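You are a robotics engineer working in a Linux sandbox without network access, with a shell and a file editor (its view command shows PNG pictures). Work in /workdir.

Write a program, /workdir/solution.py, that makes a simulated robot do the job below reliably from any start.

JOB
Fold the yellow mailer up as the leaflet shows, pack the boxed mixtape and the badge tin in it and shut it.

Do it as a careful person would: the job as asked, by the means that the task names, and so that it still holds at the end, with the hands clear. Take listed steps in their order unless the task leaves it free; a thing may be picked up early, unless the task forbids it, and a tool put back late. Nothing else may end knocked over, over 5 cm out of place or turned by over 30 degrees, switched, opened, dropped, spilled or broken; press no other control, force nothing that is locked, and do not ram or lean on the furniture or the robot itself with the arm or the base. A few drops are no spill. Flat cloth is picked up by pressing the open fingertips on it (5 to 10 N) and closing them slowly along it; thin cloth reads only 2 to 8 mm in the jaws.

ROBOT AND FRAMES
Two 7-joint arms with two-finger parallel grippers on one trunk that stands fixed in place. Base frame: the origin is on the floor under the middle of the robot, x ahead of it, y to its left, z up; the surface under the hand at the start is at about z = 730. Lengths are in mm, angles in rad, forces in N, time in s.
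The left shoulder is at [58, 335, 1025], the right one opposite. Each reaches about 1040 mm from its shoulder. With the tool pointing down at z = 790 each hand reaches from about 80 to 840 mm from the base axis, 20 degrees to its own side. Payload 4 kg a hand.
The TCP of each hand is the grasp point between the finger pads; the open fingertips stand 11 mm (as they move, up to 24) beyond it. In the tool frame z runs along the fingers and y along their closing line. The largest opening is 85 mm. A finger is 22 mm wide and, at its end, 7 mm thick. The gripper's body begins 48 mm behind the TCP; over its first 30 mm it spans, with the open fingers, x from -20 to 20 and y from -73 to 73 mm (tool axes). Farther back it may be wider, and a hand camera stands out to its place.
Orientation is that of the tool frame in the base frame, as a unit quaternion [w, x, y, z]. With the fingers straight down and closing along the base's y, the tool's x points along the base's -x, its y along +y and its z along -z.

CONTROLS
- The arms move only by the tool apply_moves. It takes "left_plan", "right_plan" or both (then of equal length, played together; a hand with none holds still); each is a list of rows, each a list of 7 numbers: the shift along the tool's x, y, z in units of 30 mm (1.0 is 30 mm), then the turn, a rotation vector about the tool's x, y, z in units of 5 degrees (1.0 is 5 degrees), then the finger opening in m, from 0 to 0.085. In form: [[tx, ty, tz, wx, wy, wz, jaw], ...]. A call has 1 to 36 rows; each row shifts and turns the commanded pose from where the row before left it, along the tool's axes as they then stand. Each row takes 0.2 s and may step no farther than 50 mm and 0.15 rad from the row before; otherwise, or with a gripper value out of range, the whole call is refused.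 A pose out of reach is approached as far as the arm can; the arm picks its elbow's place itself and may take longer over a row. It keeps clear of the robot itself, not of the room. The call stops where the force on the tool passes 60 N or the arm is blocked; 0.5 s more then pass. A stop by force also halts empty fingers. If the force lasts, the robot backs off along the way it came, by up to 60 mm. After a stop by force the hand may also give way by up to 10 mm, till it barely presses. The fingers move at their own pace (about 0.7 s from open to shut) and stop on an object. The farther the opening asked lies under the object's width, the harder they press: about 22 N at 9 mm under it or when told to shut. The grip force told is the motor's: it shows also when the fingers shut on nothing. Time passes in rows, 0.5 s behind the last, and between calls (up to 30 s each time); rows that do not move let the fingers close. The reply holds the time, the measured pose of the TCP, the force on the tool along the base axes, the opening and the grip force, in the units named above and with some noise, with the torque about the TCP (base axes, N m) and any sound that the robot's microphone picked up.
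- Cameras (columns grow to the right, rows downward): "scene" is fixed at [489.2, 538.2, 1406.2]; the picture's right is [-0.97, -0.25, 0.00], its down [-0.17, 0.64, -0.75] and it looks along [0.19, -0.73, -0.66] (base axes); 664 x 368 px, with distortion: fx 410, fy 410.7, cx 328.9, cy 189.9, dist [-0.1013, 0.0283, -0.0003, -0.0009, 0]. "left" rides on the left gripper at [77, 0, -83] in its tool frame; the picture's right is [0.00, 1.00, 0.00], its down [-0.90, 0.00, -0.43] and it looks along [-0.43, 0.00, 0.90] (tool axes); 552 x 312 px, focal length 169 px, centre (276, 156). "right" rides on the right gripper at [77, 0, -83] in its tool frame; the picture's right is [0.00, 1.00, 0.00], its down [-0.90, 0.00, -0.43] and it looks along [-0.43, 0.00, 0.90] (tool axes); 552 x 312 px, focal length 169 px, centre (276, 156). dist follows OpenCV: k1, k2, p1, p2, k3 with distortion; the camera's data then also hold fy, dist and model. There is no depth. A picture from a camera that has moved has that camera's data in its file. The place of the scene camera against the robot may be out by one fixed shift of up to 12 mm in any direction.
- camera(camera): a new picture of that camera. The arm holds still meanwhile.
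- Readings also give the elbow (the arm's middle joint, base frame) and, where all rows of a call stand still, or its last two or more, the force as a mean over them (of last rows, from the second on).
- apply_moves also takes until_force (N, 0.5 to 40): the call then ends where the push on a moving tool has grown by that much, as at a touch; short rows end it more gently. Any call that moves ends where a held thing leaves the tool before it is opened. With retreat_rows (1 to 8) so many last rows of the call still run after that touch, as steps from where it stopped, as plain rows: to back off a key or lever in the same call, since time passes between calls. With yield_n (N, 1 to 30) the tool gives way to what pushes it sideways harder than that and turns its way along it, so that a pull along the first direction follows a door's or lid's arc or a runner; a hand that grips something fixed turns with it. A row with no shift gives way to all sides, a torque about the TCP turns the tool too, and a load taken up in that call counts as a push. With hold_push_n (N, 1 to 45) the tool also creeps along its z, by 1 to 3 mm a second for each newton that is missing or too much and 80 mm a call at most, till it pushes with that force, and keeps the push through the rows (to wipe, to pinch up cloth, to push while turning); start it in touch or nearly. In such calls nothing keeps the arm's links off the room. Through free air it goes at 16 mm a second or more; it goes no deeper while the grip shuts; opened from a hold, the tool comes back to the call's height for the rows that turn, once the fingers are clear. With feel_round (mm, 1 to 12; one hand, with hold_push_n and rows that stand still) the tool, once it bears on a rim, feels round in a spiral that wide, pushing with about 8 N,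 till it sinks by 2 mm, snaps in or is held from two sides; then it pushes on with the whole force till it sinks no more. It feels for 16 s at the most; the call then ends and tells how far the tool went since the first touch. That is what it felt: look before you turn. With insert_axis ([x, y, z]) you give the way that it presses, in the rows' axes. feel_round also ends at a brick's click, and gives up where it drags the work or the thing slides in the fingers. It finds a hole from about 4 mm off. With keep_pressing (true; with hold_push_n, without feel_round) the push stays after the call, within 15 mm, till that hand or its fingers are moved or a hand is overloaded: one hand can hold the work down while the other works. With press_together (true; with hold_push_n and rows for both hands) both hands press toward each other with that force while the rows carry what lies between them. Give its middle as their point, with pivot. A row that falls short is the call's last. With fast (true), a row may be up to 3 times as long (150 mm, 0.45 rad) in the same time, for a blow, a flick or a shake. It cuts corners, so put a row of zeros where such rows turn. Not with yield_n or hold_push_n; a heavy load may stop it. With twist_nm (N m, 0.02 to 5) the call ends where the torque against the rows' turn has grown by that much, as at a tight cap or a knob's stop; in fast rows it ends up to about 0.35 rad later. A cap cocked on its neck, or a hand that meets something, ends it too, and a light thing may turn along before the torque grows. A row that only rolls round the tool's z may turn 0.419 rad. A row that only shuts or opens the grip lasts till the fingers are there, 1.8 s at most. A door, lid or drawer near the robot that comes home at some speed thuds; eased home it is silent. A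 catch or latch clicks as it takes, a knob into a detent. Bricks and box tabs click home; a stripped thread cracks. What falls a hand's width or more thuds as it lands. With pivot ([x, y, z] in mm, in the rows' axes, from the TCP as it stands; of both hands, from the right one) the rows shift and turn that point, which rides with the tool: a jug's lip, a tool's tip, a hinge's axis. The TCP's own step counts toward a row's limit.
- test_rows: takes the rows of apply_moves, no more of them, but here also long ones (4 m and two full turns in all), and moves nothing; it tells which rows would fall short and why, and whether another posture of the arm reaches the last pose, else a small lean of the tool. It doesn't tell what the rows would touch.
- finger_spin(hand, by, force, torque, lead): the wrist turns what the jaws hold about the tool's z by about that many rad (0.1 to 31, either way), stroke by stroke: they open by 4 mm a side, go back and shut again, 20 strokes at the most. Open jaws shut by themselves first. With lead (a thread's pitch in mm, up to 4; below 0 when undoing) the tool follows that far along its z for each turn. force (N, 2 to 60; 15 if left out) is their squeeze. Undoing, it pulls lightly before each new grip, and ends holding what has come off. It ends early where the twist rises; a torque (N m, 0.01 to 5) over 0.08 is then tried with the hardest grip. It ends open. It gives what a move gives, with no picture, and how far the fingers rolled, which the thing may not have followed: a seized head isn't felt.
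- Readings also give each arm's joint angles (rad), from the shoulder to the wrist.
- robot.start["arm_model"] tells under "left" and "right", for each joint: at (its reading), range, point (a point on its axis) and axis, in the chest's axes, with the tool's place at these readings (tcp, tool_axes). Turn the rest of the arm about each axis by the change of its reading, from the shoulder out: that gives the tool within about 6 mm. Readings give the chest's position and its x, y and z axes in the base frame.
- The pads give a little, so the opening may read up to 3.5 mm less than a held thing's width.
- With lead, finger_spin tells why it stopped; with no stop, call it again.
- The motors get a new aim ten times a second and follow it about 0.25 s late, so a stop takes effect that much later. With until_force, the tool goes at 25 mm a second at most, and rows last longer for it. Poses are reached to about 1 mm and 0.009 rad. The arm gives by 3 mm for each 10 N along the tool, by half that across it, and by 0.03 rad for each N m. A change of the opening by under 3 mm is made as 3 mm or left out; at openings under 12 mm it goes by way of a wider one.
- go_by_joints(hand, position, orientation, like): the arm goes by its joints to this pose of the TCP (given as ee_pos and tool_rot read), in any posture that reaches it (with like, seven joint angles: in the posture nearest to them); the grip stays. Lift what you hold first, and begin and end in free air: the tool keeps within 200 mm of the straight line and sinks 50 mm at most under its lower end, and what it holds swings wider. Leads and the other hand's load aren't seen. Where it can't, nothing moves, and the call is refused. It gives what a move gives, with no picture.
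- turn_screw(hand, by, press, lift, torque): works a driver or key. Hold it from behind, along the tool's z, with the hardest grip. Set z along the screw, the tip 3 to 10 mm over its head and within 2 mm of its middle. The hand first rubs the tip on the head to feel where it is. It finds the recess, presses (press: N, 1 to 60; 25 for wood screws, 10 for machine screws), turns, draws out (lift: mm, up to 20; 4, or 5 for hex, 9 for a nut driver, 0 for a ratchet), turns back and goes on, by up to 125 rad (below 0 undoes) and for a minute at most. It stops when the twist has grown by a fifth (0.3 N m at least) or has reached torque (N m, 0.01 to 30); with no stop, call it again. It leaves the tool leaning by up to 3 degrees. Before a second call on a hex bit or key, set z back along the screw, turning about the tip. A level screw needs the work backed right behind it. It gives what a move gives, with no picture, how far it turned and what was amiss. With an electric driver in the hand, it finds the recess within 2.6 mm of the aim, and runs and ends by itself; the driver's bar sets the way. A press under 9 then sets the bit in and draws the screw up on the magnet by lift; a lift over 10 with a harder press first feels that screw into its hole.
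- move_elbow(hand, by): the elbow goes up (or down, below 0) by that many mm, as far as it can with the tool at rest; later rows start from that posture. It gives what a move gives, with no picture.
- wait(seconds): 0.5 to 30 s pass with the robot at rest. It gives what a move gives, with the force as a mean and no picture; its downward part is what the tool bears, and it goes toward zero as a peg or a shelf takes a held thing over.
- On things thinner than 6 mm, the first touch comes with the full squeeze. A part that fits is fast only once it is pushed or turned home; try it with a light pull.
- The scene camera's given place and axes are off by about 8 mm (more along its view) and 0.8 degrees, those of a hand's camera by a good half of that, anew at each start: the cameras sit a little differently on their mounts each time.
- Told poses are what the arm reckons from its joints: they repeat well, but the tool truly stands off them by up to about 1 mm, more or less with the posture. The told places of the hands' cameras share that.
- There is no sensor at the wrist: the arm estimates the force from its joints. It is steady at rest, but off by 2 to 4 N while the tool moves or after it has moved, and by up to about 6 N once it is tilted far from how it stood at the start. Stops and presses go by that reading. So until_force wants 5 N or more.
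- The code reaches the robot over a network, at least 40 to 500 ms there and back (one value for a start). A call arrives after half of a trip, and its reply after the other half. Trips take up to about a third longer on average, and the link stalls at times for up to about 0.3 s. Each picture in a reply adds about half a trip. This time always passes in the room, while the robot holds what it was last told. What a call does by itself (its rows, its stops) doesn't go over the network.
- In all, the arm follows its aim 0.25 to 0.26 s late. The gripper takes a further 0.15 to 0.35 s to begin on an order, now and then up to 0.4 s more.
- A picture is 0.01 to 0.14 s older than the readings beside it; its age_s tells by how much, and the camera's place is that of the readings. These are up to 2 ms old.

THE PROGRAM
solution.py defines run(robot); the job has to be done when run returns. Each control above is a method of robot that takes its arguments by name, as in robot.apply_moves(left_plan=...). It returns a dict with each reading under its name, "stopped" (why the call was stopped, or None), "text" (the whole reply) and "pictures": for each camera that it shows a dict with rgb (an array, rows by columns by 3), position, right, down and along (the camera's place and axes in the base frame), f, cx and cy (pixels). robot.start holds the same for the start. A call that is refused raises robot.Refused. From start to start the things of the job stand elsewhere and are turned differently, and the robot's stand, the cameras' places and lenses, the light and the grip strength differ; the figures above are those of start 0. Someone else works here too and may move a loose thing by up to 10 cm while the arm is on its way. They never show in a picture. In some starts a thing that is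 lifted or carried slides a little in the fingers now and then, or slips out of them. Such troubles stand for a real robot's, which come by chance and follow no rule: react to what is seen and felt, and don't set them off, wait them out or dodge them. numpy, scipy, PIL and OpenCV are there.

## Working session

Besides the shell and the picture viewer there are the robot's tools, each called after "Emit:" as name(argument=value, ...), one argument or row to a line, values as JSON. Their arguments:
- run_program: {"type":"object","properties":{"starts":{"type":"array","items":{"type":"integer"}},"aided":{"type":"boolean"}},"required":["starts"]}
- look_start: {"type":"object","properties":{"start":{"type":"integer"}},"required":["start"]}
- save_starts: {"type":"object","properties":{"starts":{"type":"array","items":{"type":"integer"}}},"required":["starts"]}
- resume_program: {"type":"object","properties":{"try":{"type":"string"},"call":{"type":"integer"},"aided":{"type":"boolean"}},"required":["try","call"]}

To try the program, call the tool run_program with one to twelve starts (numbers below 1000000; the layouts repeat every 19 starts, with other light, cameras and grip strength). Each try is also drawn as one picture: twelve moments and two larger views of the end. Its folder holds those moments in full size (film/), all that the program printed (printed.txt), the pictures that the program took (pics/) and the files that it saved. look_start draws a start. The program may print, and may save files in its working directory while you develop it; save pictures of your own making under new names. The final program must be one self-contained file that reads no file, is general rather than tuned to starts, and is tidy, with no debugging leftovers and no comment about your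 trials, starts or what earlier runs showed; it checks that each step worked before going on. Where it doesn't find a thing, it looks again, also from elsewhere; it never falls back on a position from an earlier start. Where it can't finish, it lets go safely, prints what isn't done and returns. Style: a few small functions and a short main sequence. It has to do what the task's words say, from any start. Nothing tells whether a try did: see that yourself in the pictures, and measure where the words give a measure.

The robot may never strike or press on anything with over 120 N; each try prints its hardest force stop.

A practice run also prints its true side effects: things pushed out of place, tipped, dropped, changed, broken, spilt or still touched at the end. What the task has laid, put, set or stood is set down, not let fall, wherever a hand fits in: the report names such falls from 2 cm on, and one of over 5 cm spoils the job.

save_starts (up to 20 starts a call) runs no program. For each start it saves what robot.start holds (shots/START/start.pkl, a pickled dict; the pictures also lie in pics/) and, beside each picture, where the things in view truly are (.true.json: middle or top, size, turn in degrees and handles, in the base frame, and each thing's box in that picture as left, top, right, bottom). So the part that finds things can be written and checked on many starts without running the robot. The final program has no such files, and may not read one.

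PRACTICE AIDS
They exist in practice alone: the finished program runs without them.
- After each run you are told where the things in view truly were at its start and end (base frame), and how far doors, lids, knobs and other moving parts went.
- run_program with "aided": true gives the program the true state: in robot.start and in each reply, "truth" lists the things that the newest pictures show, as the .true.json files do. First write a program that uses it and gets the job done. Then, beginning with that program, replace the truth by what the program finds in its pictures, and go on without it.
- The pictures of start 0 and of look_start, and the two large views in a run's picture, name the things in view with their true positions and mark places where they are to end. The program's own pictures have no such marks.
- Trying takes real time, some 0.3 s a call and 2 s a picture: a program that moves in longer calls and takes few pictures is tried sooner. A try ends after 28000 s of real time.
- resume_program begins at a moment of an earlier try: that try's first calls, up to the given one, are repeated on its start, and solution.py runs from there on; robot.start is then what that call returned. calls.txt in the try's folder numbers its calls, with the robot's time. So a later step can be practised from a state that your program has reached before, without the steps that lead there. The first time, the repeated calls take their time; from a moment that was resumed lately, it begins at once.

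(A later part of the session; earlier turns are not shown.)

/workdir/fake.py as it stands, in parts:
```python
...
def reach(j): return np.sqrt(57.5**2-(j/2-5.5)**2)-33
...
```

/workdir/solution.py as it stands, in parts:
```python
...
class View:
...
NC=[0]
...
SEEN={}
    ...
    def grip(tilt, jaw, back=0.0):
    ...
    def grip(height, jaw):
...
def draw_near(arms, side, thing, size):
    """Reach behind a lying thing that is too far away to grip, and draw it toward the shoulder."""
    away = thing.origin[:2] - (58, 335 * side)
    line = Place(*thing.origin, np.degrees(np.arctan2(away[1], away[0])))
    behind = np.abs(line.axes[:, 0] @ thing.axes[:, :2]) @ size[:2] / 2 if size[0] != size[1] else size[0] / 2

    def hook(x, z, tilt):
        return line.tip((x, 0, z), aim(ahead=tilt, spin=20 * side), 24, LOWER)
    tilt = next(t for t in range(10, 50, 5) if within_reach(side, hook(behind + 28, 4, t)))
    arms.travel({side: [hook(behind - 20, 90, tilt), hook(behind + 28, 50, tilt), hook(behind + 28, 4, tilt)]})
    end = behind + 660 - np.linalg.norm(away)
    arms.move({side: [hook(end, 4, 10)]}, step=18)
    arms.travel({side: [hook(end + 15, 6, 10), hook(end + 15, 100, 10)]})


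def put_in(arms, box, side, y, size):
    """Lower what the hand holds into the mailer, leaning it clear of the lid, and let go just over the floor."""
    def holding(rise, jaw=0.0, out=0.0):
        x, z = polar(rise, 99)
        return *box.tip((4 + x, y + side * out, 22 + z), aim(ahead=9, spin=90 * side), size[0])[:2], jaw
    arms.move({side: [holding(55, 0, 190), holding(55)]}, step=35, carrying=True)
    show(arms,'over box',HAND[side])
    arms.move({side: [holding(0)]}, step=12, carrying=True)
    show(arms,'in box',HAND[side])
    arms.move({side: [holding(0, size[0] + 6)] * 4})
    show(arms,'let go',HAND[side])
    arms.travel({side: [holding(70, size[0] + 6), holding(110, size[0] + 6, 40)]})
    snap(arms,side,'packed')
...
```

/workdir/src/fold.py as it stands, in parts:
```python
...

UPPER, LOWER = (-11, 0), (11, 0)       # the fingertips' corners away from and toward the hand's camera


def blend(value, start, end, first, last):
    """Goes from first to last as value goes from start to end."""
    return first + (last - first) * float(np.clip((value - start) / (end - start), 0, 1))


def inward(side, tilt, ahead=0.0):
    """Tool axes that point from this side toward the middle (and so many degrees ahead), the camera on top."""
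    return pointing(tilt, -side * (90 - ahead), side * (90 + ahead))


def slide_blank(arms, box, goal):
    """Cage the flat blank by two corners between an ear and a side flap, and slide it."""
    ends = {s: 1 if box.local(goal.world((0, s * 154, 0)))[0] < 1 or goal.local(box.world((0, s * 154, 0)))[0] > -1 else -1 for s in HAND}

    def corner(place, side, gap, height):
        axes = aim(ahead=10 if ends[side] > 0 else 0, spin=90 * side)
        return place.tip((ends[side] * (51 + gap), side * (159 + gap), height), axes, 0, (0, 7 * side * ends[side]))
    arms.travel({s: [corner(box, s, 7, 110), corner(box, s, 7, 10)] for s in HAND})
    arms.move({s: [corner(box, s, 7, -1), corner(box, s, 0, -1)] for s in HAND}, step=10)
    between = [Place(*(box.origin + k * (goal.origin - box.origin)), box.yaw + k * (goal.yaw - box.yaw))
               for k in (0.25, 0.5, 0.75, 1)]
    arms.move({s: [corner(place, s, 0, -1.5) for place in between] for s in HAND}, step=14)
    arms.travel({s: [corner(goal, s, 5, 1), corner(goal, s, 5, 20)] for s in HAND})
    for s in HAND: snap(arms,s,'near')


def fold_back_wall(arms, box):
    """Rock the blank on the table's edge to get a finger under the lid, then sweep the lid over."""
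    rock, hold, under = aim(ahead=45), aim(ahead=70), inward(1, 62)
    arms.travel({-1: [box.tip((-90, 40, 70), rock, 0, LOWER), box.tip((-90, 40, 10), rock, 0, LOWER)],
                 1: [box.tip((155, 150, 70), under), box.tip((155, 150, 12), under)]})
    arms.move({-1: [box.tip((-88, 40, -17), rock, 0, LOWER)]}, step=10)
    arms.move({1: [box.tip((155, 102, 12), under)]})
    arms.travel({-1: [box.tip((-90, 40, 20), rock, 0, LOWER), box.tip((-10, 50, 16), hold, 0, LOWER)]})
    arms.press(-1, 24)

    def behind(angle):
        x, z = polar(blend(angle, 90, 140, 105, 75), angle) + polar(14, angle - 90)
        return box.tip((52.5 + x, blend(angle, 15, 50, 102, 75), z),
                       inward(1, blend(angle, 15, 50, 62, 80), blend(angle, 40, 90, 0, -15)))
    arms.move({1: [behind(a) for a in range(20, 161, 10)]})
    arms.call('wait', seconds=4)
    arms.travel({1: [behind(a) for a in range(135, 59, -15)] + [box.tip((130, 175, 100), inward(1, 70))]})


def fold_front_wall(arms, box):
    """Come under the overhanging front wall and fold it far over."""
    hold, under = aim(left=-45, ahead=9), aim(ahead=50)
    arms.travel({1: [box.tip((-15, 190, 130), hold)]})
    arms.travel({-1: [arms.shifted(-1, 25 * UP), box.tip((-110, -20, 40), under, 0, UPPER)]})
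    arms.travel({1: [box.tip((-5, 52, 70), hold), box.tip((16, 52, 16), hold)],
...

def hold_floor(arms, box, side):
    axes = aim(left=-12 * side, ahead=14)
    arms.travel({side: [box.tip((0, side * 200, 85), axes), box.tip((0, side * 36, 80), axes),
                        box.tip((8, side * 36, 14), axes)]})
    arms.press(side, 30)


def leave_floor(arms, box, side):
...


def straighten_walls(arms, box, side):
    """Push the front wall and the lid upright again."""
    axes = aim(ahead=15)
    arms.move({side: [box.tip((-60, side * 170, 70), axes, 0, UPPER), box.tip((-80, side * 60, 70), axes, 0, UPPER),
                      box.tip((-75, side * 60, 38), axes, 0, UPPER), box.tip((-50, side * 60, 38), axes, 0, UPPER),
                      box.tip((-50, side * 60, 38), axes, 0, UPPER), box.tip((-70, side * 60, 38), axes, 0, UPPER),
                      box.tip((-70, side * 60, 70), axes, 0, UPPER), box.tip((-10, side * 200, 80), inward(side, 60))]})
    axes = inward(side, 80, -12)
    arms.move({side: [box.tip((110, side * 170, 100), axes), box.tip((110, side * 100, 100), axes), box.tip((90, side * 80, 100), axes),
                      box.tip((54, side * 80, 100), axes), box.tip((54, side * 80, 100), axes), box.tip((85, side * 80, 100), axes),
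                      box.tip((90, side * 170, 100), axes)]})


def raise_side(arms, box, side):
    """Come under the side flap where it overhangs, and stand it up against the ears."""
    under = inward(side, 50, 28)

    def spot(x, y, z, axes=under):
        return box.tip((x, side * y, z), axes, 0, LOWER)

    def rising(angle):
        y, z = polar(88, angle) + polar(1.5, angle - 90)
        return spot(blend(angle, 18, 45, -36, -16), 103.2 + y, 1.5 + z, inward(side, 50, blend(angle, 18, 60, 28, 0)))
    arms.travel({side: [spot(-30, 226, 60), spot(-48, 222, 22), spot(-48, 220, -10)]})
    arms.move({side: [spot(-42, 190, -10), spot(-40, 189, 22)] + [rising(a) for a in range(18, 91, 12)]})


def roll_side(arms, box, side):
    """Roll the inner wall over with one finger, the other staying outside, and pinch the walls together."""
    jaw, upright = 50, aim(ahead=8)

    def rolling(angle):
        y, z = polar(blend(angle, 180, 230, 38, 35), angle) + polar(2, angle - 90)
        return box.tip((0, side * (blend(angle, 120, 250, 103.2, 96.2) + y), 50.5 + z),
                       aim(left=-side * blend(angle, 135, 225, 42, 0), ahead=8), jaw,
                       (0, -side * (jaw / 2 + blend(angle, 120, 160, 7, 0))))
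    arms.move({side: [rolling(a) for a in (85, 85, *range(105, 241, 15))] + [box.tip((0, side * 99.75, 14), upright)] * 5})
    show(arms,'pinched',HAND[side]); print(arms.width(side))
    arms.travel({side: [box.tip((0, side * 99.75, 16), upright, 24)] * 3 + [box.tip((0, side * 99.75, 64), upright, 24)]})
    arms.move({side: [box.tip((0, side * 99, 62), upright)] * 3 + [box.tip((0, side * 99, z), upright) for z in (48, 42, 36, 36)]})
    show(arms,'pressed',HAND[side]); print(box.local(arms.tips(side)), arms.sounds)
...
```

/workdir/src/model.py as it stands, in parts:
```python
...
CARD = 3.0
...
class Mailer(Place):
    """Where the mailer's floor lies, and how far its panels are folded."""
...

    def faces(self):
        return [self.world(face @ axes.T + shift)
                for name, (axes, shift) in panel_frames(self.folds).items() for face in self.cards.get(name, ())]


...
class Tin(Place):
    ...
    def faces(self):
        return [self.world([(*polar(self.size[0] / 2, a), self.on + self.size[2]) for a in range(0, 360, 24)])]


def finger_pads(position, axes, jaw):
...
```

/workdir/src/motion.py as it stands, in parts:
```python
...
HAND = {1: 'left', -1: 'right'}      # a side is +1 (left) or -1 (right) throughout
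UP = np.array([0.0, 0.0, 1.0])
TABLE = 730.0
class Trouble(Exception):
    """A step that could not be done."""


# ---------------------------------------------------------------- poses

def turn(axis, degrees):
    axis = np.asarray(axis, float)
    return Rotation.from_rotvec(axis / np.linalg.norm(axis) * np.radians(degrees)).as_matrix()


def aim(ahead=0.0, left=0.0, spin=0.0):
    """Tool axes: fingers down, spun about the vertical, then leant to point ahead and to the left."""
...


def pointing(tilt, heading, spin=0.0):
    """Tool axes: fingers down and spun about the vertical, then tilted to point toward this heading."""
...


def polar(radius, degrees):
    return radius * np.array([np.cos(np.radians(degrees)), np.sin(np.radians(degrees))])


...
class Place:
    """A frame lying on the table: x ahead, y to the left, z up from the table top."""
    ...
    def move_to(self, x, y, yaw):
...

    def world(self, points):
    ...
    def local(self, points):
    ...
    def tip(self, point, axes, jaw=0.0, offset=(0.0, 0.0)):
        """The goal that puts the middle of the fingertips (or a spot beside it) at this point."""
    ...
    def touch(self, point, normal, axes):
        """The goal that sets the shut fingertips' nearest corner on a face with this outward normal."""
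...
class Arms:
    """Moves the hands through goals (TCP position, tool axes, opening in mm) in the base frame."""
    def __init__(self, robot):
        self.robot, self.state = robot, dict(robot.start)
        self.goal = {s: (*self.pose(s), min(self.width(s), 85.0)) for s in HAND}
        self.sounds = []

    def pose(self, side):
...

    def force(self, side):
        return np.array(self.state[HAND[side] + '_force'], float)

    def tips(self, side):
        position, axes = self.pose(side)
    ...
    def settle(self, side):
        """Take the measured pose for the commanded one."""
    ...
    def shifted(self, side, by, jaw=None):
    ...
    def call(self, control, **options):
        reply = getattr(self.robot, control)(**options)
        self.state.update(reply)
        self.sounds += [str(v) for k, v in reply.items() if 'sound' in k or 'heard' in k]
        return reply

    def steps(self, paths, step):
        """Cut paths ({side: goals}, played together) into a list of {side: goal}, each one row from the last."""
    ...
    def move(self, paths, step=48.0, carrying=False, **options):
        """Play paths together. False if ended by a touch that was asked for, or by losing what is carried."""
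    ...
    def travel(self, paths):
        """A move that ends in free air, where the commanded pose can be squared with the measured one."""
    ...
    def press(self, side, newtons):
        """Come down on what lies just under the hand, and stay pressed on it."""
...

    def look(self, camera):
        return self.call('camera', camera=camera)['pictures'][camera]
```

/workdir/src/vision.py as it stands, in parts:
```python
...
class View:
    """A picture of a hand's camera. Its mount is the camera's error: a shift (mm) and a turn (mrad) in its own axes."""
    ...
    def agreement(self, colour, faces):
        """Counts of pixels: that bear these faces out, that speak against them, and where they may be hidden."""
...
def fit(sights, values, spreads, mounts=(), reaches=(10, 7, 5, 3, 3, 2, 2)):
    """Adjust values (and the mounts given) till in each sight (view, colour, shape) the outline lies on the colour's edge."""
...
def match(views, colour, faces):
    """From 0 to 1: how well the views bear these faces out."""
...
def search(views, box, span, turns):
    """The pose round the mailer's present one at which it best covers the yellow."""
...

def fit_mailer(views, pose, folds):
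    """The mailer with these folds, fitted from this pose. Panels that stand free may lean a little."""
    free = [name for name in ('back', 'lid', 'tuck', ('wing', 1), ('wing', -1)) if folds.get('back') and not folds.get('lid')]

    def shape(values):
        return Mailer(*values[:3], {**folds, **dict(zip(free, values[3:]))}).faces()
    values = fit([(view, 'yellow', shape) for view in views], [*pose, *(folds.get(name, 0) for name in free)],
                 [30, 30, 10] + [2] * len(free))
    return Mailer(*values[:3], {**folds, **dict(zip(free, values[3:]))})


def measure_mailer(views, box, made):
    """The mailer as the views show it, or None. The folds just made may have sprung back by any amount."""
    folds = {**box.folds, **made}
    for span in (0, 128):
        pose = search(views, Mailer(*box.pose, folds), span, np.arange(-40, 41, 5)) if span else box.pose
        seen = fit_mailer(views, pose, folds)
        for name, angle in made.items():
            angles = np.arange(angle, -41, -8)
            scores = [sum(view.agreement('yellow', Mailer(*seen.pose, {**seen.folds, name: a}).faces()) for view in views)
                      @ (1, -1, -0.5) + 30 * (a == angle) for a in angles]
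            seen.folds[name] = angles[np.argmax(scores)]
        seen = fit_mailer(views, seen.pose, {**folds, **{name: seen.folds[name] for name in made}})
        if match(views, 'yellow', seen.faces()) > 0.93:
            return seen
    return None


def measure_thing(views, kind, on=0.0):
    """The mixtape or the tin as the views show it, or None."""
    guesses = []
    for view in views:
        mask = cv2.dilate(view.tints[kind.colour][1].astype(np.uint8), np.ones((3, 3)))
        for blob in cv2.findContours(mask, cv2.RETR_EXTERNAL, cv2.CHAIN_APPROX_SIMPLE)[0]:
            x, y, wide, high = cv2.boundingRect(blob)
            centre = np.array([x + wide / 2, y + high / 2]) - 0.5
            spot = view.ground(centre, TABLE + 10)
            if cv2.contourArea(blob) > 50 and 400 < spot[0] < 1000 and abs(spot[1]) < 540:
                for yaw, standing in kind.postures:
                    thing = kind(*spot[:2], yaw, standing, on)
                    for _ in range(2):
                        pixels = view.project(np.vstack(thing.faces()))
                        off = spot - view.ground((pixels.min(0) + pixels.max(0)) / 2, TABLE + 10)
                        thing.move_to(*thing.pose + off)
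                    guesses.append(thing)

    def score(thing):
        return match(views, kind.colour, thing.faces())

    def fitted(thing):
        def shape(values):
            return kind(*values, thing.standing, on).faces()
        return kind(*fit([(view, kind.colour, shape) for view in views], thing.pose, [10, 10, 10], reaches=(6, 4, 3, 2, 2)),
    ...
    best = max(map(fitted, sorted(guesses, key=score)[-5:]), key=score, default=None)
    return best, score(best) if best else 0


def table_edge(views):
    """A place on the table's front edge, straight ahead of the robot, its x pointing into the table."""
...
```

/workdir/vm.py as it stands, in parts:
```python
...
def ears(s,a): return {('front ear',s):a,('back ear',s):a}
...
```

```bash
cd /workdir && python3 - <<'E'
s=open('src/model.py').read()
s=s.replace("self.on + self.size[2]) for a in range(0, 360, 24)])]","self.on + self.size[2] - 3) for a in range(0, 360, 24)])]")
s=s.replace("""    def faces(self):
        return [self.world([(*polar""","""    def faces(self):
        \"\"\"Only its lid looks blue.\"\"\"
        return [self.world([(*polar""")
open('src/model.py','w').write(s)

s=open('src/motion.py').read()
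s=s.replace('''def polar(''','''def inward(side, tilt, ahead=0.0):
    """Tool axes that point from this side toward the middle (and so many degrees ahead), the camera on top."""
    return pointing(tilt, -side * (90 - ahead), side * (90 + ahead))


def blend(value, start, end, first, last):
    """Goes from first to last as value goes from start to end."""
    return first + (last - first) * float(np.clip((value - start) / (end - start), 0, 1))


def polar(''')
s=s.replace('''    """A step that could not be done."""

''','''    """A step that could not be done."""


def attempt(step, *arguments, times=3):
    """Repeat a step, which tells whether it worked, till it has."""
    if not any(step(*arguments) for _ in range(times)):
        raise Trouble('could not ' + step.__name__.replace('_', ' '))

''')
s=s.replace("""        self.sounds = []
""","""        self.mounts = {s: np.zeros(6) for s in HAND}
        self.loaded = set()
""")
s=s.replace("""        reply = getattr(self.robot, control)(**options)
        self.state.update(reply)
        self.sounds += [str(v) for k, v in reply.items() if 'sound' in k or 'heard' in k]
""","""        try:
            reply = getattr(self.robot, control)(**options)
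        except self.robot.Refused as refusal:
            raise Trouble(str(refusal)) from None
        self.state.update(reply)
""")
s=s.replace("""    def force(self, side):
        return np.array(self.state[HAND[side] + '_force'], float)

""","")
s=s.replace("""    def look(self, camera):
        return self.call('camera', camera=camera)['pictures'][camera]
""","""    def rise(self, side, height):
        \"\"\"Draw the hand back along its fingers till it is this high over the table.\"\"\"
        position, axes, _ = self.goal[side]
        way = UP if axes[2, 2] > -0.8 else axes[:, 2] / axes[2, 2]
        if position[2] < TABLE + height:
            self.travel({side: [self.shifted(side, way * (TABLE + height - position[2]))]})

    def view(self, side):
        return View(self.call('camera', camera=HAND[side])['pictures'][HAND[side]], self.mounts[side])
""")
open('src/motion.py','w').write(s)

s=open('src/vision.py').read()
a=s.index('def fit_mailer'); b=s.index('def measure_thing')
s=s[:a]+'''def fit_mailer(views, pose, folds):
    """The mailer with these folds, fitted from this pose. Once it stands, its loose panels may lean a little."""
    play = {'front': 2, 'back': 2, 'lid': 2, 'tuck': 3}
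    play.update({(name, s): by for name, by in (('wing', 4), ('front ear', 10), ('back ear', 10)) for s in HAND})
    loose = list(play) if folds.get('back') and not folds.get('lid') else []

    def mailer(values):
        return Mailer(*values[:3], {**folds, **dict(zip(loose, values[3:]))})

    def shape(values):
        return mailer(values).faces()
    return mailer(fit([(view, 'yellow', shape) for view in views], [*pose, *(folds.get(name, 0) for name in loose)],
                      [30, 30, 10, *map(play.get, loose)]))


def measure_mailer(views, box, made):
    """The mailer as the views show it, or None. A fold just made may have sprung back by any amount."""
    def support(name, angle):
        faces = Mailer(*seen.pose, {**seen.folds, name: angle}).faces()
        return sum(view.agreement('yellow', faces) for view in views) @ (1, -1, -0.5)
    for span in (0, 128):
        folds = {**box.folds, **made}
        pose = search(views, Mailer(*box.pose, folds), span, np.arange(-40, 41, 5)) if span else box.pose
        seen = fit_mailer(views, pose, folds)
        for name, angle in made.items():
            other = max(np.arange(angle - 20, -41, -10), key=lambda a: support(name, a))
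            if support(name, other) > support(name, seen.folds[name]) + 40:
                folds[name] = other
                seen = fit_mailer(views, seen.pose, folds)
        if match(views, 'yellow', seen.faces()) > 0.93:
            return Mailer(*seen.pose, folds)
    return None


'''+s[b:]
s=s.replace("    return best, score(best) if best else 0\n","    return best if best and score(best) > 0.85 else None\n")
open('src/vision.py','w').write(s)
E
cat > src/look.py <<'E'


# ---------------------------------------------------------------- looking

POSTURE = [-0.15, 0.5, -0.75, 1.36, 0.33, 1.42, 2.4]      # leaves the wrist room to turn its camera inward


def overview(side, height=0.0):
    return np.array([510, 180 * side, 1050 + height]), aim(ahead=20, spin=10 * side), 0


def survey(arms):
    """Set the hands' cameras right by the blank and their own fingers. Gives the blank, the table's edge and the views."""
    for s in HAND:
        position, axes, _ = overview(s)
        x, y, z, w = Rotation.from_matrix(axes).as_quat().tolist()
        arms.call('go_by_joints', hand=HAND[s], position=position.tolist(), orientation=[w, x, y, z], like=POSTURE)
        arms.settle(s)

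    def flat(values):
        return Mailer(*values).faces()
    for height in (0, 40, 80):
        arms.mounts = {s: np.zeros(6) for s in HAND}
        arms.travel({s: [overview(s, height)] for s in HAND})
        views = [arms.view(s) for s in HAND]
        arms.travel({s: [(np.array([650, 290 * s, 980.0 + height]), inward(s, 45), 56)] * 3 for s in HAND})
        views += [arms.view(s) for s in HAND]
        pads = [(view, 'black', lambda _, faces=finger_pads(*arms.pose(s), arms.width(s)): faces)
                for s, view in zip(HAND, views[2:])]
        fit(pads, [], [], arms.mounts.values(), reaches=(12, 8, 5))
        blank = [(view, 'yellow', flat) for view in views]
        pose = fit(blank, search(views[:2], Mailer(650, 0), 240, np.arange(-60, 61, 5)), [50, 50, 20], reaches=(10, 7, 5))
        pose = fit(blank + pads, pose, [50, 50, 20], arms.mounts.values(), reaches=(7, 5, 3, 3, 2, 2))
        edge = table_edge(views[2:])
        if edge and min(match([view], 'yellow', flat(pose)) for view in views) > 0.9:
            return Mailer(*pose), edge, views
    raise Trouble('the flat mailer is not to be seen')


def inspect(arms, box, sides, made=()):
    """Look at the mailer from these sides and note where it is. Tells whether the folds just made have held."""
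    made = dict(made)
    for x, y, z in ((-115, 170, 215), (-60, 200, 270), (-20, 240, 330)):
        arms.travel({s: [box.tip((x, s * y, z), inward(s, 35))] for s in sides})
        seen = measure_mailer([arms.view(s) for s in sides], box, made)
        if seen:
            box.move_to(*seen.pose)
            box.folds = seen.folds
            return all(seen.folds[name] == angle for name, angle in made.items())
    raise Trouble('the mailer is not to be seen')


def find(arms, kind, near=None):
    """Look for a thing from above the place where it was last seen, then from farther off."""
    side = kind.side
    lookouts = [Place(600, 330 * side).tip((0, 0, 300), inward(side, 15)), overview(side),
                Place(690, 260 * side).tip((0, 0, 300), inward(side, 35)), overview(side, 100)]
    if near:
        over = Place(min(near.origin[0], 690), side * np.clip(side * near.origin[1], 270, 420))
        lookouts.insert(0, over.tip((0, 0, 220), inward(side, 0), 85))
    arms.rise(side, 210)
    for goal in lookouts:
        arms.travel({side: [goal]})
        thing = measure_thing([arms.view(side)], kind)
        if thing:
            return thing
    raise Trouble(f'the {kind.name} is not to be seen')
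E
python3 - <<'E'
s=open('/workdir/src/fold.py').read()
a=s.index('def blend'); b=s.index('def slide_blank')
s=s[:a]+s[b:]
a=s.index('def slide_blank'); b=s.index('def hold_floor')
s=s[:a]+'''def slide_blank(arms, box, goal):
    """Cage the flat blank by two corners between an ear and a side flap, and slide it to this place."""
    def pulled(side):
        return 1 if (box.world((0, side * 154, 0)) - goal.world((0, side * 154, 0))) @ box.axes[:, 0] > -1 else -1

    def corner(place, side, gap, height):
        end = pulled(side)
        return place.tip((end * (52.5 + gap), side * (159 + gap), height),
                         aim(ahead=10 * (end > 0), spin=90 * side), 0, (0, 7 * side * end))
    arms.travel({s: [corner(box, s, 7, 110), corner(box, s, 7, 10)] for s in HAND})
    seen = measure_mailer([arms.view(s) for s in HAND], box, {})
    if seen and np.abs(seen.pose - box.pose).max() < 6:
        arms.move({s: [corner(box, s, 7, -1), corner(box, s, 0, -1)] for s in HAND}, step=10)
        between = [Place(*box.pose + k * (goal.pose - box.pose)) for k in (0.25, 0.5, 0.75, 1)]
        arms.move({s: [corner(place, s, 0, -1.5) for place in between] for s in HAND}, step=14)
        arms.travel({s: [corner(goal, s, 5, 1), corner(goal, s, 5, 30)] for s in HAND})
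        box.move_to(*goal.pose)
    inspect(arms, box, HAND)
    return lies_at(box, goal)


def lies_at(box, goal):
    return np.all(np.abs(box.pose - goal.pose) < (3.5, 15, 2.5))


def fold_back_wall(arms, box, goal):
    """Rock the blank on the table's edge to get a finger under the lid, then sweep the lid over."""
    if not lies_at(box, goal):
        arms.rise(-1, 100)
        attempt(slide_blank, arms, box, goal, times=4)
    rock, hold, under = aim(ahead=45), aim(ahead=70), inward(1, 62)
    arms.travel({-1: [box.tip((-90, 40, 70), rock, 0, LOWER), box.tip((-90, 40, 10), rock, 0, LOWER)],
                 1: [box.tip((155, 150, 70), under), box.tip((155, 150, 12), under)]})
    arms.move({-1: [box.tip((-88, 40, -16), rock, 0, LOWER)]}, step=10)
    arms.move({1: [box.tip((155, 102, 12), under)]})
    arms.travel({-1: [box.tip((-90, 40, 20), rock, 0, LOWER), box.tip((-4, 55, 16), hold, 0, LOWER)]})
    arms.press(-1, 28)

    def behind(angle):
        x, z = polar(blend(angle, 90, 140, 105, 75), angle) + polar(14, angle - 90)
        return box.tip((52.5 + x, blend(angle, 15, 50, 102, 75), z),
                       inward(1, blend(angle, 15, 50, 62, 80), blend(angle, 40, 90, 0, -15)))
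    arms.move({1: [behind(a) for a in range(20, 161, 10)]})
    arms.call('wait', seconds=4)
    arms.travel({1: [behind(a) for a in range(135, 59, -15)] + [box.tip((130, 175, 100), inward(1, 70)),
                                                                box.tip((0, 190, 200), inward(1, 45))]})
    return inspect(arms, box, [1], {'back': 86})


def fold_front_wall(arms, box):
    """Come under the overhanging front wall and fold it far over."""
    hold, under = aim(left=-45, ahead=9), aim(ahead=50)
    arms.travel({1: [box.tip((-15, 190, 130), hold)]})
    arms.travel({-1: [arms.shifted(-1, 25 * UP), box.tip((-110, -20, 40), under, 0, UPPER)]})
    arms.travel({1: [box.tip((-5, 52, 70), hold), box.tip((16, 52, 16), hold)],
                 -1: [box.tip((-110, -20, 0), under, 0, UPPER), box.tip((-110, -20, -20), under, 0, UPPER)]})
    arms.press(1, 32)

    def outside(angle):
        x, z = polar(blend(angle, 40, 90, 36, 42), 180 - angle) + polar(1.5, 270 - angle)
        return box.tip((x - 52.5, -20, z + 1.5), aim(ahead=blend(angle, 80, 155, 50, 15)), 0, UPPER)
    arms.move({-1: [box.tip((-84, -20, -20), under, 0, UPPER)] + [outside(a) for a in range(5, 171, 15)]})
    arms.call('wait', seconds=4)
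    arms.travel({-1: [outside(a) for a in range(135, 59, -25)] + [box.tip((-90, -60, 90), aim(ahead=30))]})
    box.folds.update({(ear, s): -20 for ear in EARS for s in HAND})
    return inspect(arms, box, [-1], {'front': 88})


def fold_ears(arms, box, side):
    """Sweep each ear of this side round its corner till it nearly lies on its wall."""
    arms.travel({side: [box.tip((-96, side * 190, 110), inward(side, 32))]})
    for end in (-1, 1):
        axes = aim(left=-32 * side, ahead=4 + 8 * end)

        def spot(out, within, height=10):
            return box.tip((end * (54 - within), side * (100 + out), height), axes)
        sweep = [spot(41, 8), spot(28, 22), spot(8, 28), spot(-12, 32), spot(-24, 30), spot(-30, 22)]
        arms.move({side: [spot(72, -42, 30), spot(72, -42), spot(42, -42)] + sweep + [sweep[-1]] * 5})
        arms.travel({side: [spot(-24, 30), spot(-5, 34), spot(25, 38), spot(72, 30, 20)]})
    return inspect(arms, box, [side], {(ear, side): 88 for ear in EARS})


'''+s[b:]
s=s.replace("""UPPER, LOWER = (-11, 0), (11, 0)       # the fingertips' corners away from and toward the hand's camera
""","""UPPER, LOWER = (-11, 0), (11, 0)       # the fingertips' corners away from and toward the hand's camera
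EARS = ('front ear', 'back ear')
""").replace("    arms.travel({side: [box.tip((-96, side * 190, 110), inward(side, 32))]})\n","")
a=s.index('def straighten_walls')
s=s[:a]+'''def straighten_walls(arms, box, side):
    """Push the front wall and the lid upright again."""
    front = [box.tip((x, side * y, z), aim(ahead=15), 0, UPPER) for x, y, z in (
        (-60, 170, 70), (-80, 60, 70), (-75, 60, 38), (-50, 60, 38), (-50, 60, 38), (-70, 60, 38), (-70, 60, 70))]
    arms.move({side: front + [box.tip((-10, side * 200, 80), inward(side, 60))]})
    arms.move({side: [box.tip((x, side * y, 100), inward(side, 80, -12)) for x, y in (
        (110, 170), (110, 100), (90, 80), (54, 80), (54, 80), (85, 80), (90, 170))] + [
        box.tip((0, side * 190, 200), inward(side, 45))]})
    return inspect(arms, box, [side], {'front': 90, 'back': 88})


def raise_side(arms, box, side, edge):
    """Come under the side flap where it overhangs, and stand it up against the ears."""
    clear = np.clip(-edge.local(box.world((0, side * 190, 0)))[0] + 30, -6, 0)

    def spot(x, y, z, ahead=28):
        return box.tip((x, side * y, z), inward(side, 50, ahead), 0, LOWER)

    def rising(angle):
        y, z = polar(88, angle) + polar(1.5, angle - 90)
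        return spot(blend(angle, 18, 45, -36, -16), 103.2 + y, 1.5 + z, blend(angle, 18, 60, 28, 0))
    arms.travel({side: [spot(-30, 226, 60), spot(-48, 222, 22), spot(clear - 48, 220, -10)]})
    arms.move({side: [spot(clear - 42, 190, -10), spot(clear - 40, 189, 22)] + [rising(a) for a in range(18, 91, 12)]})


def fold_side_wall(arms, box, side, edge):
    """Roll the inner wall over with one finger, the other staying outside, pinch the walls and press the tabs home."""
    raise_side(arms, box, side, edge)
    jaw, upright = 50, aim(ahead=8)

    def rolling(angle):
        y, z = polar(blend(angle, 180, 230, 38, 35), angle) + polar(2, angle - 90)
        return box.tip((0, side * (blend(angle, 120, 250, 103.2, 96.2) + y), 50.5 + z),
                       aim(left=-side * blend(angle, 135, 225, 42, 0), ahead=8), jaw,
                       (0, -side * (jaw / 2 + blend(angle, 120, 160, 7, 0))))

    def astride(height, opening=0):
        return box.tip((0, side * 99.5, height), upright, opening)
    arms.move({side: [rolling(a) for a in (85, 85, *range(105, 241, 15))] + [astride(14)] * 5})
    pinched = 6 < arms.width(side) < 13
    arms.travel({side: [astride(16, 24)] * 3 + [astride(64, 24)]})
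    if pinched:
        arms.move({side: [astride(z) for z in (62, 62, 62, 48, 42, 36, 36)]})
    arms.travel({side: [astride(80)]})
    return inspect(arms, box, [side], {('outer', side): 90, ('top', side): 93, ('inner', side): 87}) and pinched


def grip_lid(arms, box, side):
    """Take the upright lid from above, over the tuck flap."""
    def over(x, y, z, jaw=70):
        return box.tip((x, side * y, z), inward(side, 0), jaw)
    arms.travel({side: [over(0, 140, 220), over(54, -10, 220), over(54, -10, 190)]})
    arms.move({side: [over(54, -10, 145)] + [over(54, -10, 136, 0)] * 5})
    return 1 < arms.width(side) < 6


def leave_lid(arms, box, side):
    arms.travel({side: [arms.shifted(side, 0, 40)] * 3 + [arms.shifted(side, 80 * UP, 40),
                        arms.shifted(side, 80 * UP + side * 200 * box.axes[:, 1], 0)]})


def slide_tray(arms, box, goal):
    """Slide the tray by its lid to where it stands wholly on the table."""
    if grip_lid(arms, box, 1):
        arms.move({1: [goal.tip((54, -10, 136), inward(1, 0))]}, step=15)
        box.move_to(*goal.pose)
    leave_lid(arms, box, 1)
    inspect(arms, box, HAND)
    return near_to(box, goal)


def near_to(box, goal):
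    return np.all(np.abs(box.pose - goal.pose) < (14, 35, 10))


def fold_tray(arms, box, edge):
    """The leaflet's first steps, with the blank overhanging the table's edge so that fingers get under its panels."""
    attempt(fold_back_wall, arms, box, Place(*edge.pose + (27, 0, 0)))
    attempt(fold_front_wall, arms, box, times=2)
    attempt(fold_ears, arms, box, -1)
    attempt(straighten_walls, arms, box, -1)
    attempt(fold_side_wall, arms, box, -1, edge, times=1)
    leave_floor(arms, box, 1)
    hold_floor(arms, box, -1)
    inspect(arms, box, [1])
    attempt(fold_ears, arms, box, 1)
    attempt(fold_side_wall, arms, box, 1, edge, times=1)
    leave_floor(arms, box, -1)
    inspect(arms, box, HAND)


# ---------------------------------------------------------------- shutting

def pinch_wing(arms, box, side, gap):
    """Sweep the wing over with one finger, the other staying behind the lid, and pinch it to this gap."""
    axes, jaw = inward(side, 75), 44

    def behind(angle):
        y, x = polar(24, -angle) + polar(4.5, 90 - angle)
        return box.tip((54 + x + jaw / 2 + 3.5, side * (92 + y), 112), axes, jaw)
    arms.travel({side: [box.tip((0, side * 190, 180), inward(side, 50), jaw), box.tip((100, side * 160, 112), axes, jaw), behind(-25)]})
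    arms.move({side: [behind(a) for a in range(0, 141, 20)] + [box.tip((51, side * 68, 112), axes, gap)] * 6})


def leave_wing(arms, box, side):
    axes = inward(side, 75)
    arms.travel({side: [box.tip((48, side * 70, 112), axes, 30)] * 3 + [box.tip((45, side * 160, 125), axes, 50)]})


def fold_left_wing(arms, box):
    if grip_lid(arms, box, -1):
        pinch_wing(arms, box, 1, 8)
        leave_wing(arms, box, 1)
    leave_lid(arms, box, -1)
    return inspect(arms, box, HAND, {('wing', 1): 92})


def fold_right_wing_and_tuck(arms, box):
    """The hand that pinches the wing keeps the lid still while the other bends the tuck flap far over."""
    axes = inward(1, 10)

    def behind(angle, into=0.0):
        normal = polar(1.0, angle)
        x, z = polar(30, 90 + angle) + (1.5 - into) * normal
        return box.touch((53 + x, -35, 153.5 + z), (normal[0], 0, normal[1]), axes)
    if grip_lid(arms, box, 1):
        pinch_wing(arms, box, -1, 0)
        if 4 < arms.width(-1) < 9:
            arms.travel({1: [arms.shifted(1, 0, 30)] * 3 + [arms.shifted(1, 75 * UP, 30), box.tip((75, -35, 208), axes),
                             behind(0, -10)]})
            arms.move({1: [behind(a, 1 + a / 40) for a in (*range(0, 141, 20), 140, 140)]}, step=14)
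            arms.travel({1: [behind(a) for a in (120, 100, 80, 60)] + [box.tip((30, 0, 205), axes)]})
        leave_wing(arms, box, -1)
    if arms.tips(1)[2] < TABLE + 190:
        leave_lid(arms, box, 1)
    return inspect(arms, box, HAND, {('wing', -1): 102, 'tuck': 70})


def hold_wall(arms, box, side):
    """Lay both fingertips on the top of a side wall, clear of the lid's way."""
    axes = inward(side, 82)
    arms.travel({side: [box.tip((0, side * 160, 85), axes, 50, UPPER), box.tip((0, side * 99.5, 62), axes, 50, UPPER)]})
    arms.press(side, 36)


def leave_wall(arms, box, side):
    axes = inward(side, 82)
    arms.travel({side: [arms.shifted(side, 45 * UP), box.tip((-20, side * 170, 110), axes, 50, UPPER)]})


def shut_lid(arms, box):
    """Bring the lid down, one finger on it and one bending the tuck flap in behind the front wall."""
    axes, jaw = aim(ahead=15, spin=90), 36

    def front_finger(*points):
        return [box.tip((x, 0, z), axes, jaw, (0, jaw / 2)) for x, z in points]
    hold_wall(arms, box, -1)
    inspect(arms, box, [1])
    arms.travel({1: front_finger((40, 205), (76, 190), (76, 142))})
    arms.move({1: front_finger((31, 136), (3, 120), (-13, 106), (-54, 104), (-54, 104), (-50, 92), (-35, 84),
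                               (-35, 84), (-36, 68), (-38, 60))}, step=12)
    arms.move({1: front_finger((-62, 58), (-62, 58), (-64, 41), (-64, 38), (-64, 38))}, step=12)
    arms.travel({1: front_finger((-66, 110))})
    leave_wall(arms, box, -1)
    return inspect(arms, box, HAND, {'lid': 90, 'tuck': 90})


def shut(arms, box):
    attempt(fold_left_wing, arms, box)
    attempt(fold_right_wing_and_tuck, arms, box, times=2)
    attempt(shut_lid, arms, box)
'''
open('/workdir/src/fold.py','w').write(s)
E
cat > src/pack.py <<'E'


# ---------------------------------------------------------------- the things to pack

def within_reach(side, goal):
    wrist = goal[0] - 309 * goal[1][:, 2]
    return np.linalg.norm(wrist - (58, 335 * side, 1025)) < 705


def approach(arms, thing, hover, heights):
    """Come down toward a thing, looking at it from each height. False if it is no longer as and where it was."""
    side = thing.side
    for height in heights:
        arms.travel({side: [hover(height)]})
        seen = measure_thing([arms.view(side)], type(thing))
        if not seen or seen.standing != thing.standing or np.linalg.norm(seen.origin - thing.origin) > 12:
            return False
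        thing.move_to(*seen.pose[:2], thing.yaw + (seen.yaw - thing.yaw + 90) % 180 - 90)
    return True


def close_on(arms, side, grip, width, lift):
    """Go to the grip with open fingers, shut them and lift. False if they meet something or hold nothing."""
    if arms.move({side: [grip(85)]}, step=5, until_force=8):
        arms.move({side: [grip(85)] + [grip(0)] * 5})
        arms.loaded.add(side)
        if abs(arms.width(side) - width) < 5 and carry(arms, side, [arms.shifted(side, lift * UP)]):
            return True
    let_go(arms, side)
    return False


def carry(arms, side, path, step=30.0):
    """Move with a thing in the hand. False if it has slipped out."""
    width = arms.width(side)
    if not arms.move({side: path}, step=step, carrying=True) or arms.width(side) < width - 8:
        arms.loaded.discard(side)
    return side in arms.loaded


def let_go(arms, side):
    arms.move({side: [arms.shifted(side, 0, 85)] * 2})
    arms.loaded.discard(side)


def lay_down(arms, tape, spot):
    """Take the upright mixtape by its faces, lean it far over at this spot and let it sink flat with one finger."""
    def leaning(place, tilt, jaw, lift=0.0, back=0.0):
        x, z = polar(8.5, tilt) + polar(44 + back, 90 + tilt)
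        return *place.tip((x - 8.5, 0, z + lift), aim(ahead=tilt, spin=90), 17)[:2], jaw
    tilt = next((t for t in range(0, 40, 3) if within_reach(1, leaning(tape, t, 0))), 39)
    arms.travel({1: [leaning(tape, tilt, 85, back=130)]})
    if (approach(arms, tape, lambda back: leaning(tape, tilt, 85, back=back), (90, 42))
            and close_on(arms, 1, lambda jaw: leaning(tape, tilt, jaw), 17, 18)):
        foot = Place(*spot.pose + (42, 0, 0))
        if carry(arms, 1, [leaning(foot, 20, 0, 18), leaning(foot, 58, 0, 10)]):
            arms.move({1: [leaning(foot, 58, 0)]}, step=5, carrying=True, until_force=6)
            arms.move({1: [leaning(foot, 58, 36)] * 3 + [leaning(foot, 58, 36, -2, 45)]}, step=10)
            arms.loaded.discard(1)
            arms.travel({1: [leaning(foot, 58, 85, 40, 60), spot.tip((0, 0, 120), inward(1, 0), 85)]})
            tape.move_to(*spot.pose)
        else:
            let_go(arms, 1)


def draw_near(arms, thing):
    """Reach behind a lying thing that is too far away to grip, and draw it toward the shoulder."""
    side = thing.side
    away = thing.origin[:2] - (58, 335 * side)
    line = Place(*thing.origin[:2], np.degrees(np.arctan2(away[1], away[0])))
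    behind = line.local(np.vstack(thing.faces()))[:, 0].max()

    def hook(x, z, tilt=10):
        return line.tip((x, 0, z), aim(ahead=tilt, spin=20 * side), 24, LOWER)
    far = next((t for t in range(10, 50, 5) if within_reach(side, hook(behind + 26, 4, t))), 50)
    arms.travel({side: [hook(behind - 40, 110, far), hook(behind + 26, 32, far)]})
    if arms.move({side: [hook(behind + 26, 4, far)]}, step=5, until_force=8):
        end = behind + 650 - np.linalg.norm(away)
        arms.move({side: [hook(end, 4)]}, step=18)
        arms.travel({side: [hook(end + 15, 6), hook(end + 15, 100)]})


def flat_grip(thing, place, jaw, height=0.0):
    """The goal that holds a lying thing across its width, by the upper part of its edges."""
    return *place.tip((0, 0, thing.size[2] - 10 + height), inward(thing.side, 0), thing.size[0])[:2], jaw


def take_flat(arms, thing):
    """Lift a lying thing, or only draw it nearer if it is out of reach. Tells whether the hand holds it."""
    if not within_reach(thing.side, flat_grip(thing, thing, 0, 30)):
        draw_near(arms, thing)
        return False
    if thing.yaw > 60:
        thing.move_to(*thing.pose - (0, 0, 180))
    return (approach(arms, thing, lambda height: flat_grip(thing, thing, 85, height), (90, 24))
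            and close_on(arms, thing.side, lambda jaw: flat_grip(thing, thing, jaw), thing.size[0], 15))


def set_aside(arms, thing, spot):
    """See to it that a thing lies flat and out of the way of the folding. Gives it as it then lies."""
    side = thing.side
    for _ in range(7):
        if thing.standing:
            lay_down(arms, thing, spot)
        elif side * thing.origin[1] - thing.size[1] / 2 > blend(thing.origin[0], 620, 660, 240, 185):
            return thing
        elif take_flat(arms, thing):
            if carry(arms, side, [flat_grip(thing, spot, 0, 15), flat_grip(thing, spot, 0, 2)]):
                thing.move_to(*spot.pose)
            let_go(arms, side)
        thing = find(arms, type(thing), thing)
    raise Trouble(f'could not set the {thing.name} aside')


def put_in(arms, box, thing, y):
    """Lower what the hand holds into the mailer, leaning it clear of the lid, and let go just over the floor."""
    side, width = thing.side, thing.size[0]

    def holding(rise, jaw=0.0, out=0.0):
        x, z = polar(rise, 99)
        return *box.tip((4 + x, y + side * out, 22 + z), aim(ahead=9, spin=90 * side), width)[:2], jaw
    if carry(arms, side, [holding(5, 0, 260), holding(55, 0, 190), holding(55), holding(35)]):
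        arms.move({side: [holding(-4)]}, step=5, carrying=True, until_force=8)
    arms.move({side: [arms.shifted(side, 0, width + 6)] * 4})
    arms.loaded.discard(side)
    arms.rise(side, 130)


def packed(arms, box, kind):
    """The thing as it lies in the mailer, or None if it is not there."""
    inspect(arms, box, [kind.side])
    arms.travel({kind.side: [box.tip((-20, kind.side * 120, 215), inward(kind.side, 25))]})
    thing = measure_thing([arms.view(kind.side)], kind, CARD)
    return thing if thing and not thing.standing and np.all(np.abs(box.local(thing.origin)[:2]) < (35, 80)) else None


def pack(arms, box, thing, y, spot):
    """One hand holds the tray while the other sets the thing in it, this far to the left of its middle."""
    side, kind = thing.side, type(thing)
    hold_wall(arms, box, -side)
    inspect(arms, box, [side])
    for _ in range(7):
        thing = find(arms, kind, thing)
        if thing.standing:
            lay_down(arms, thing, spot)
        elif take_flat(arms, thing):
            put_in(arms, box, thing, y)
            if packed(arms, box, kind):
                leave_wall(arms, box, -side)
                inspect(arms, box, HAND)
                return
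    raise Trouble(f'could not pack the {kind.name}')
E
cat > src/main.py <<'E'


# ---------------------------------------------------------------- the job

def stand_clear(arms):
    """Set down what a hand still holds, open both hands and take them up and away."""
    for side in HAND:
        try:
            if side in arms.loaded:
                arms.move({side: [arms.shifted(side, -100 * UP)]}, step=5, until_force=8)
            arms.move({side: [arms.shifted(side, 0, min(arms.width(side) + 10, 85))] * 2})
            arms.rise(side, 230)
            arms.travel({side: [Place(520, 280 * side).tip((0, 0, 260), inward(side, 20), 85)]})
        except Trouble as trouble:
            print(f'The {HAND[side]} hand could not withdraw: {trouble}')


def run(robot):
    arms = Arms(robot)
    left_to_do = ['fold the mailer', 'pack the mixtape', 'pack the badge tin', 'shut the mailer']
    try:
        box, edge, views = survey(arms)
        spots = {kind: Place(edge.origin[0] + 185, 380 * kind.side) for kind in (Mixtape, Tin)}
        things = [set_aside(arms, measure_thing(views, kind) or find(arms, kind), spot) for kind, spot in spots.items()]
        fold_tray(arms, box, edge)
        attempt(slide_tray, arms, box, Place(*edge.pose + (70, 0, 0)))
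        left_to_do.pop(0)
        for thing, y in zip(things, (28, -57)):
            pack(arms, box, thing, y, spots[type(thing)])
            left_to_do.pop(0)
        shut(arms, box)
    except Trouble as trouble:
        print(f'Stopped: {trouble}. Not done: {", ".join(left_to_do)}.')
    stand_clear(arms)
E
cat > src/dev.py <<'E'


import pickle,sys
np.set_printoptions(precision=1, suppress=True, linewidth=200)
KNOWN={'stopped','text','time','chest position','chest axes','truth','pictures','arm_model','taken'}|{h+'_'+k for h in('left','right') for k in ('ee_pos','tool_rot','force','ft_torque','grip_width','grip_force','joint angles','elbow')}
_call=Arms.call; NC=[0]; SEEN={}; AR=[None]; LOG=open('log.txt','w')
def log(*x): print(*x,file=LOG,flush=True)
def who():
    f=sys._getframe(2); out=[]
    while f and len(out)<2:
        if f.f_code.co_name not in('move','travel','call','_dcall','view','press','rise','attempt','carry') and f.f_code.co_name[0]!='<': out.append(f.f_code.co_name)
        f=f.f_back
    return '<'.join(out)
def _dcall(self,control,**o):
    AR[0]=self; r=_call(self,control,**o); NC[0]+=1; w=who()
    odd=[(k,v) for k,v in r.items() if k not in KNOWN and not any(x in k for x in ('joints allow','mean force','so far','still pressing','stopped in'))]
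    if control=='camera':
        T={x['name']:x for x in r.get('truth') or []}; SEEN.update(T); SEEN['now']=T; c=o['camera']; s=1 if c=='left' else -1
        pickle.dump(dict(r['pictures'][c],truth=r.get('truth'),side=s,tag=w,width=self.width(s),pose=self.pose(s),mount=self.mounts[s].copy()),open('snap_%03d_%s_%s.pkl'%(NC[0],c[0],w.replace('<','-')),'wb'))
    else: log(NC[0],'%.0fs'%r['time'],w,*[f"{HAND[s][0]} z{self.tips(s)[2]-730:.0f} w{self.width(s):.1f} F{np.round(r[HAND[s]+'_force']).astype(int)}" for s in HAND],r.get('stopped') or '',str(odd)[:200] if odd else '')
    return r
Arms.call=_dcall
def short(k): return k[14:].replace('left ','L').replace('right ','R').replace(' wall','').replace('front ear','Fe').replace('back ear','Be').replace('lid wing','wing')
def tplace(a=None):
    T=SEEN['now'] if a is None else {x['name']:x for x in a.state['truth']}; m=T['yellow mailer']; c=np.array(m['centre']); yaw=m['yaw']+90
    if yaw>90: yaw-=180
    piv={'right outer wall':(0,-103.2),'left outer wall':(0,103.2),'front wall':(-52.5,0),'back wall':(52.5,0)}
    A=[(0,0)];B=[c[:2]]
    for k,v in piv.items():
        if 'yellow mailer '+k in T: A.append(v); B.append(T['yellow mailer '+k]['pivot'][:2])
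    A=np.array(A,float);B=np.array(B,float); a0=A-A.mean(0); b0=B-B.mean(0)
    w=3000.; r=np.radians(yaw)
    th=np.arctan2((a0[:,0]*b0[:,1]-a0[:,1]*b0[:,0]).sum()+w*np.sin(r),(a0*b0).sum()+w*np.cos(r))
    o=B.mean(0)-turn(UP,np.degrees(th))[:2,:2]@A.mean(0)
    return Place(o[0],o[1],np.degrees(th))
_mm,_mt=measure_mailer,measure_thing; LAST={}
def measure_mailer(views,box,made):
    r=_mm(views,box,made); T=SEEN.get('now',{}); ch={short(k):round(v['now']) for k,v in sorted(T.items()) if 'now' in v and abs(v['now']-LAST.get(k,0))>2.5}
    LAST.update({k:v['now'] for k,v in T.items() if short(k) in ch})
    log(NC[0],'  BOX',who(),r and r.pose,r and 'moved %s m%.3f'%(r.pose-box.pose,match(views,'yellow',r.faces())),r and 'yellow mailer' in T and 'err %s'%(r.pose-tplace().pose),r and {k:r.folds[k] for k in made if r.folds[k]!=made[k]} or '',ch or '')
    return r
def measure_thing(views,kind,on=0.0):
    r=_mt(views,kind,on); t=next((v for k,v in SEEN.get('now',{}).items() if kind.name in k),None)
    log(NC[0],'  THING',who(),kind.name,r and (r.pose,r.standing,'%.2f'%match(views,kind.colour,r.faces())),t and ('true',t['centre'],(t['yaw']+180)%180-90,t.get('tilt')))
    return r
E
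cat > mk.sh <<'E'
#!/bin/bash
# ./mk.sh final | ./mk.sh [tN.py]
cd /workdir; S="src/motion.py src/model.py src/vision.py src/look.py src/fold.py src/pack.py src/main.py"
if [ "$1" = final ]; then cat $S > solution.py; else cat $S src/dev.py "$@" > solution.py; fi
E
./mk.sh && python3 -c "import solution" && python3 -m pyflakes solution.py 2>/dev/null | head; cat kin.py | head -30
```

```text
import numpy as np,pickle
from scipy.spatial.transform import Rotation as Rot
from scipy.optimize import least_squares
st=pickle.load(open('/workdir/shots/0/start.pkl','rb'))
AM=st['arm_model']; CH=np.array(st['chest position'])
def rodr(a,t):
    K=np.array([[0,-a[2],a[1]],[a[2],0,-a[0]],[-a[1],a[0],0]]); return np.eye(3)+np.sin(t)*K+(1-np.cos(t))*K@K
def fk(h,q,full=False):
    m=AM[h]; R=np.eye(3); t=np.zeros(3); pts=[];ax=[]
    for i in range(7):
        a=np.array(m['axis'][i]);a=a/np.linalg.norm(a); p=np.array(m['point'][i])
        pts.append(R@p+t+CH); ax.append(R@a)
        Ri=rodr(a,q[i]-m['at'][i]); t=t+R@(p-Ri@p); R=R@Ri
    p=R@m['tcp']+t+CH; Rt=R@np.array(m['tool_axes']).T
    return (p,Rt,np.array(pts),np.array(ax)) if full else (p,Rt)
def ik(h,p,R,q0=None,n=60):
    m=AM[h]; q=np.array(m['at'] if q0 is None else q0,float); lo,hi=np.array(m['range']).T
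    for it in range(n):
        pp,RR,pts,ax=fk(h,q,True)
        e=np.r_[(p-pp)/300,Rot.from_matrix(R@RR.T).as_rotvec()]
        if np.linalg.norm(e)<1e-3: break
        J=np.vstack([np.cross(ax,pp-pts).T/300,ax.T]); w=np.ones(7)
        for k in range(3):
            Jw=J*w; dq=w*(Jw.T@np.linalg.solve(Jw@Jw.T+1e-3*np.eye(6),e))
            bad=((q>=hi-0.02)&(dq>0))|((q<=lo+0.02)&(dq<0))
            if not bad.any(): break
            w[bad]=0
        dq*=min(1,0.3/np.abs(dq).max()); q=np.clip(q+dq,lo+0.02,hi-0.02)
    return q,np.linalg.norm(e)
if __name__=='__main__':
```

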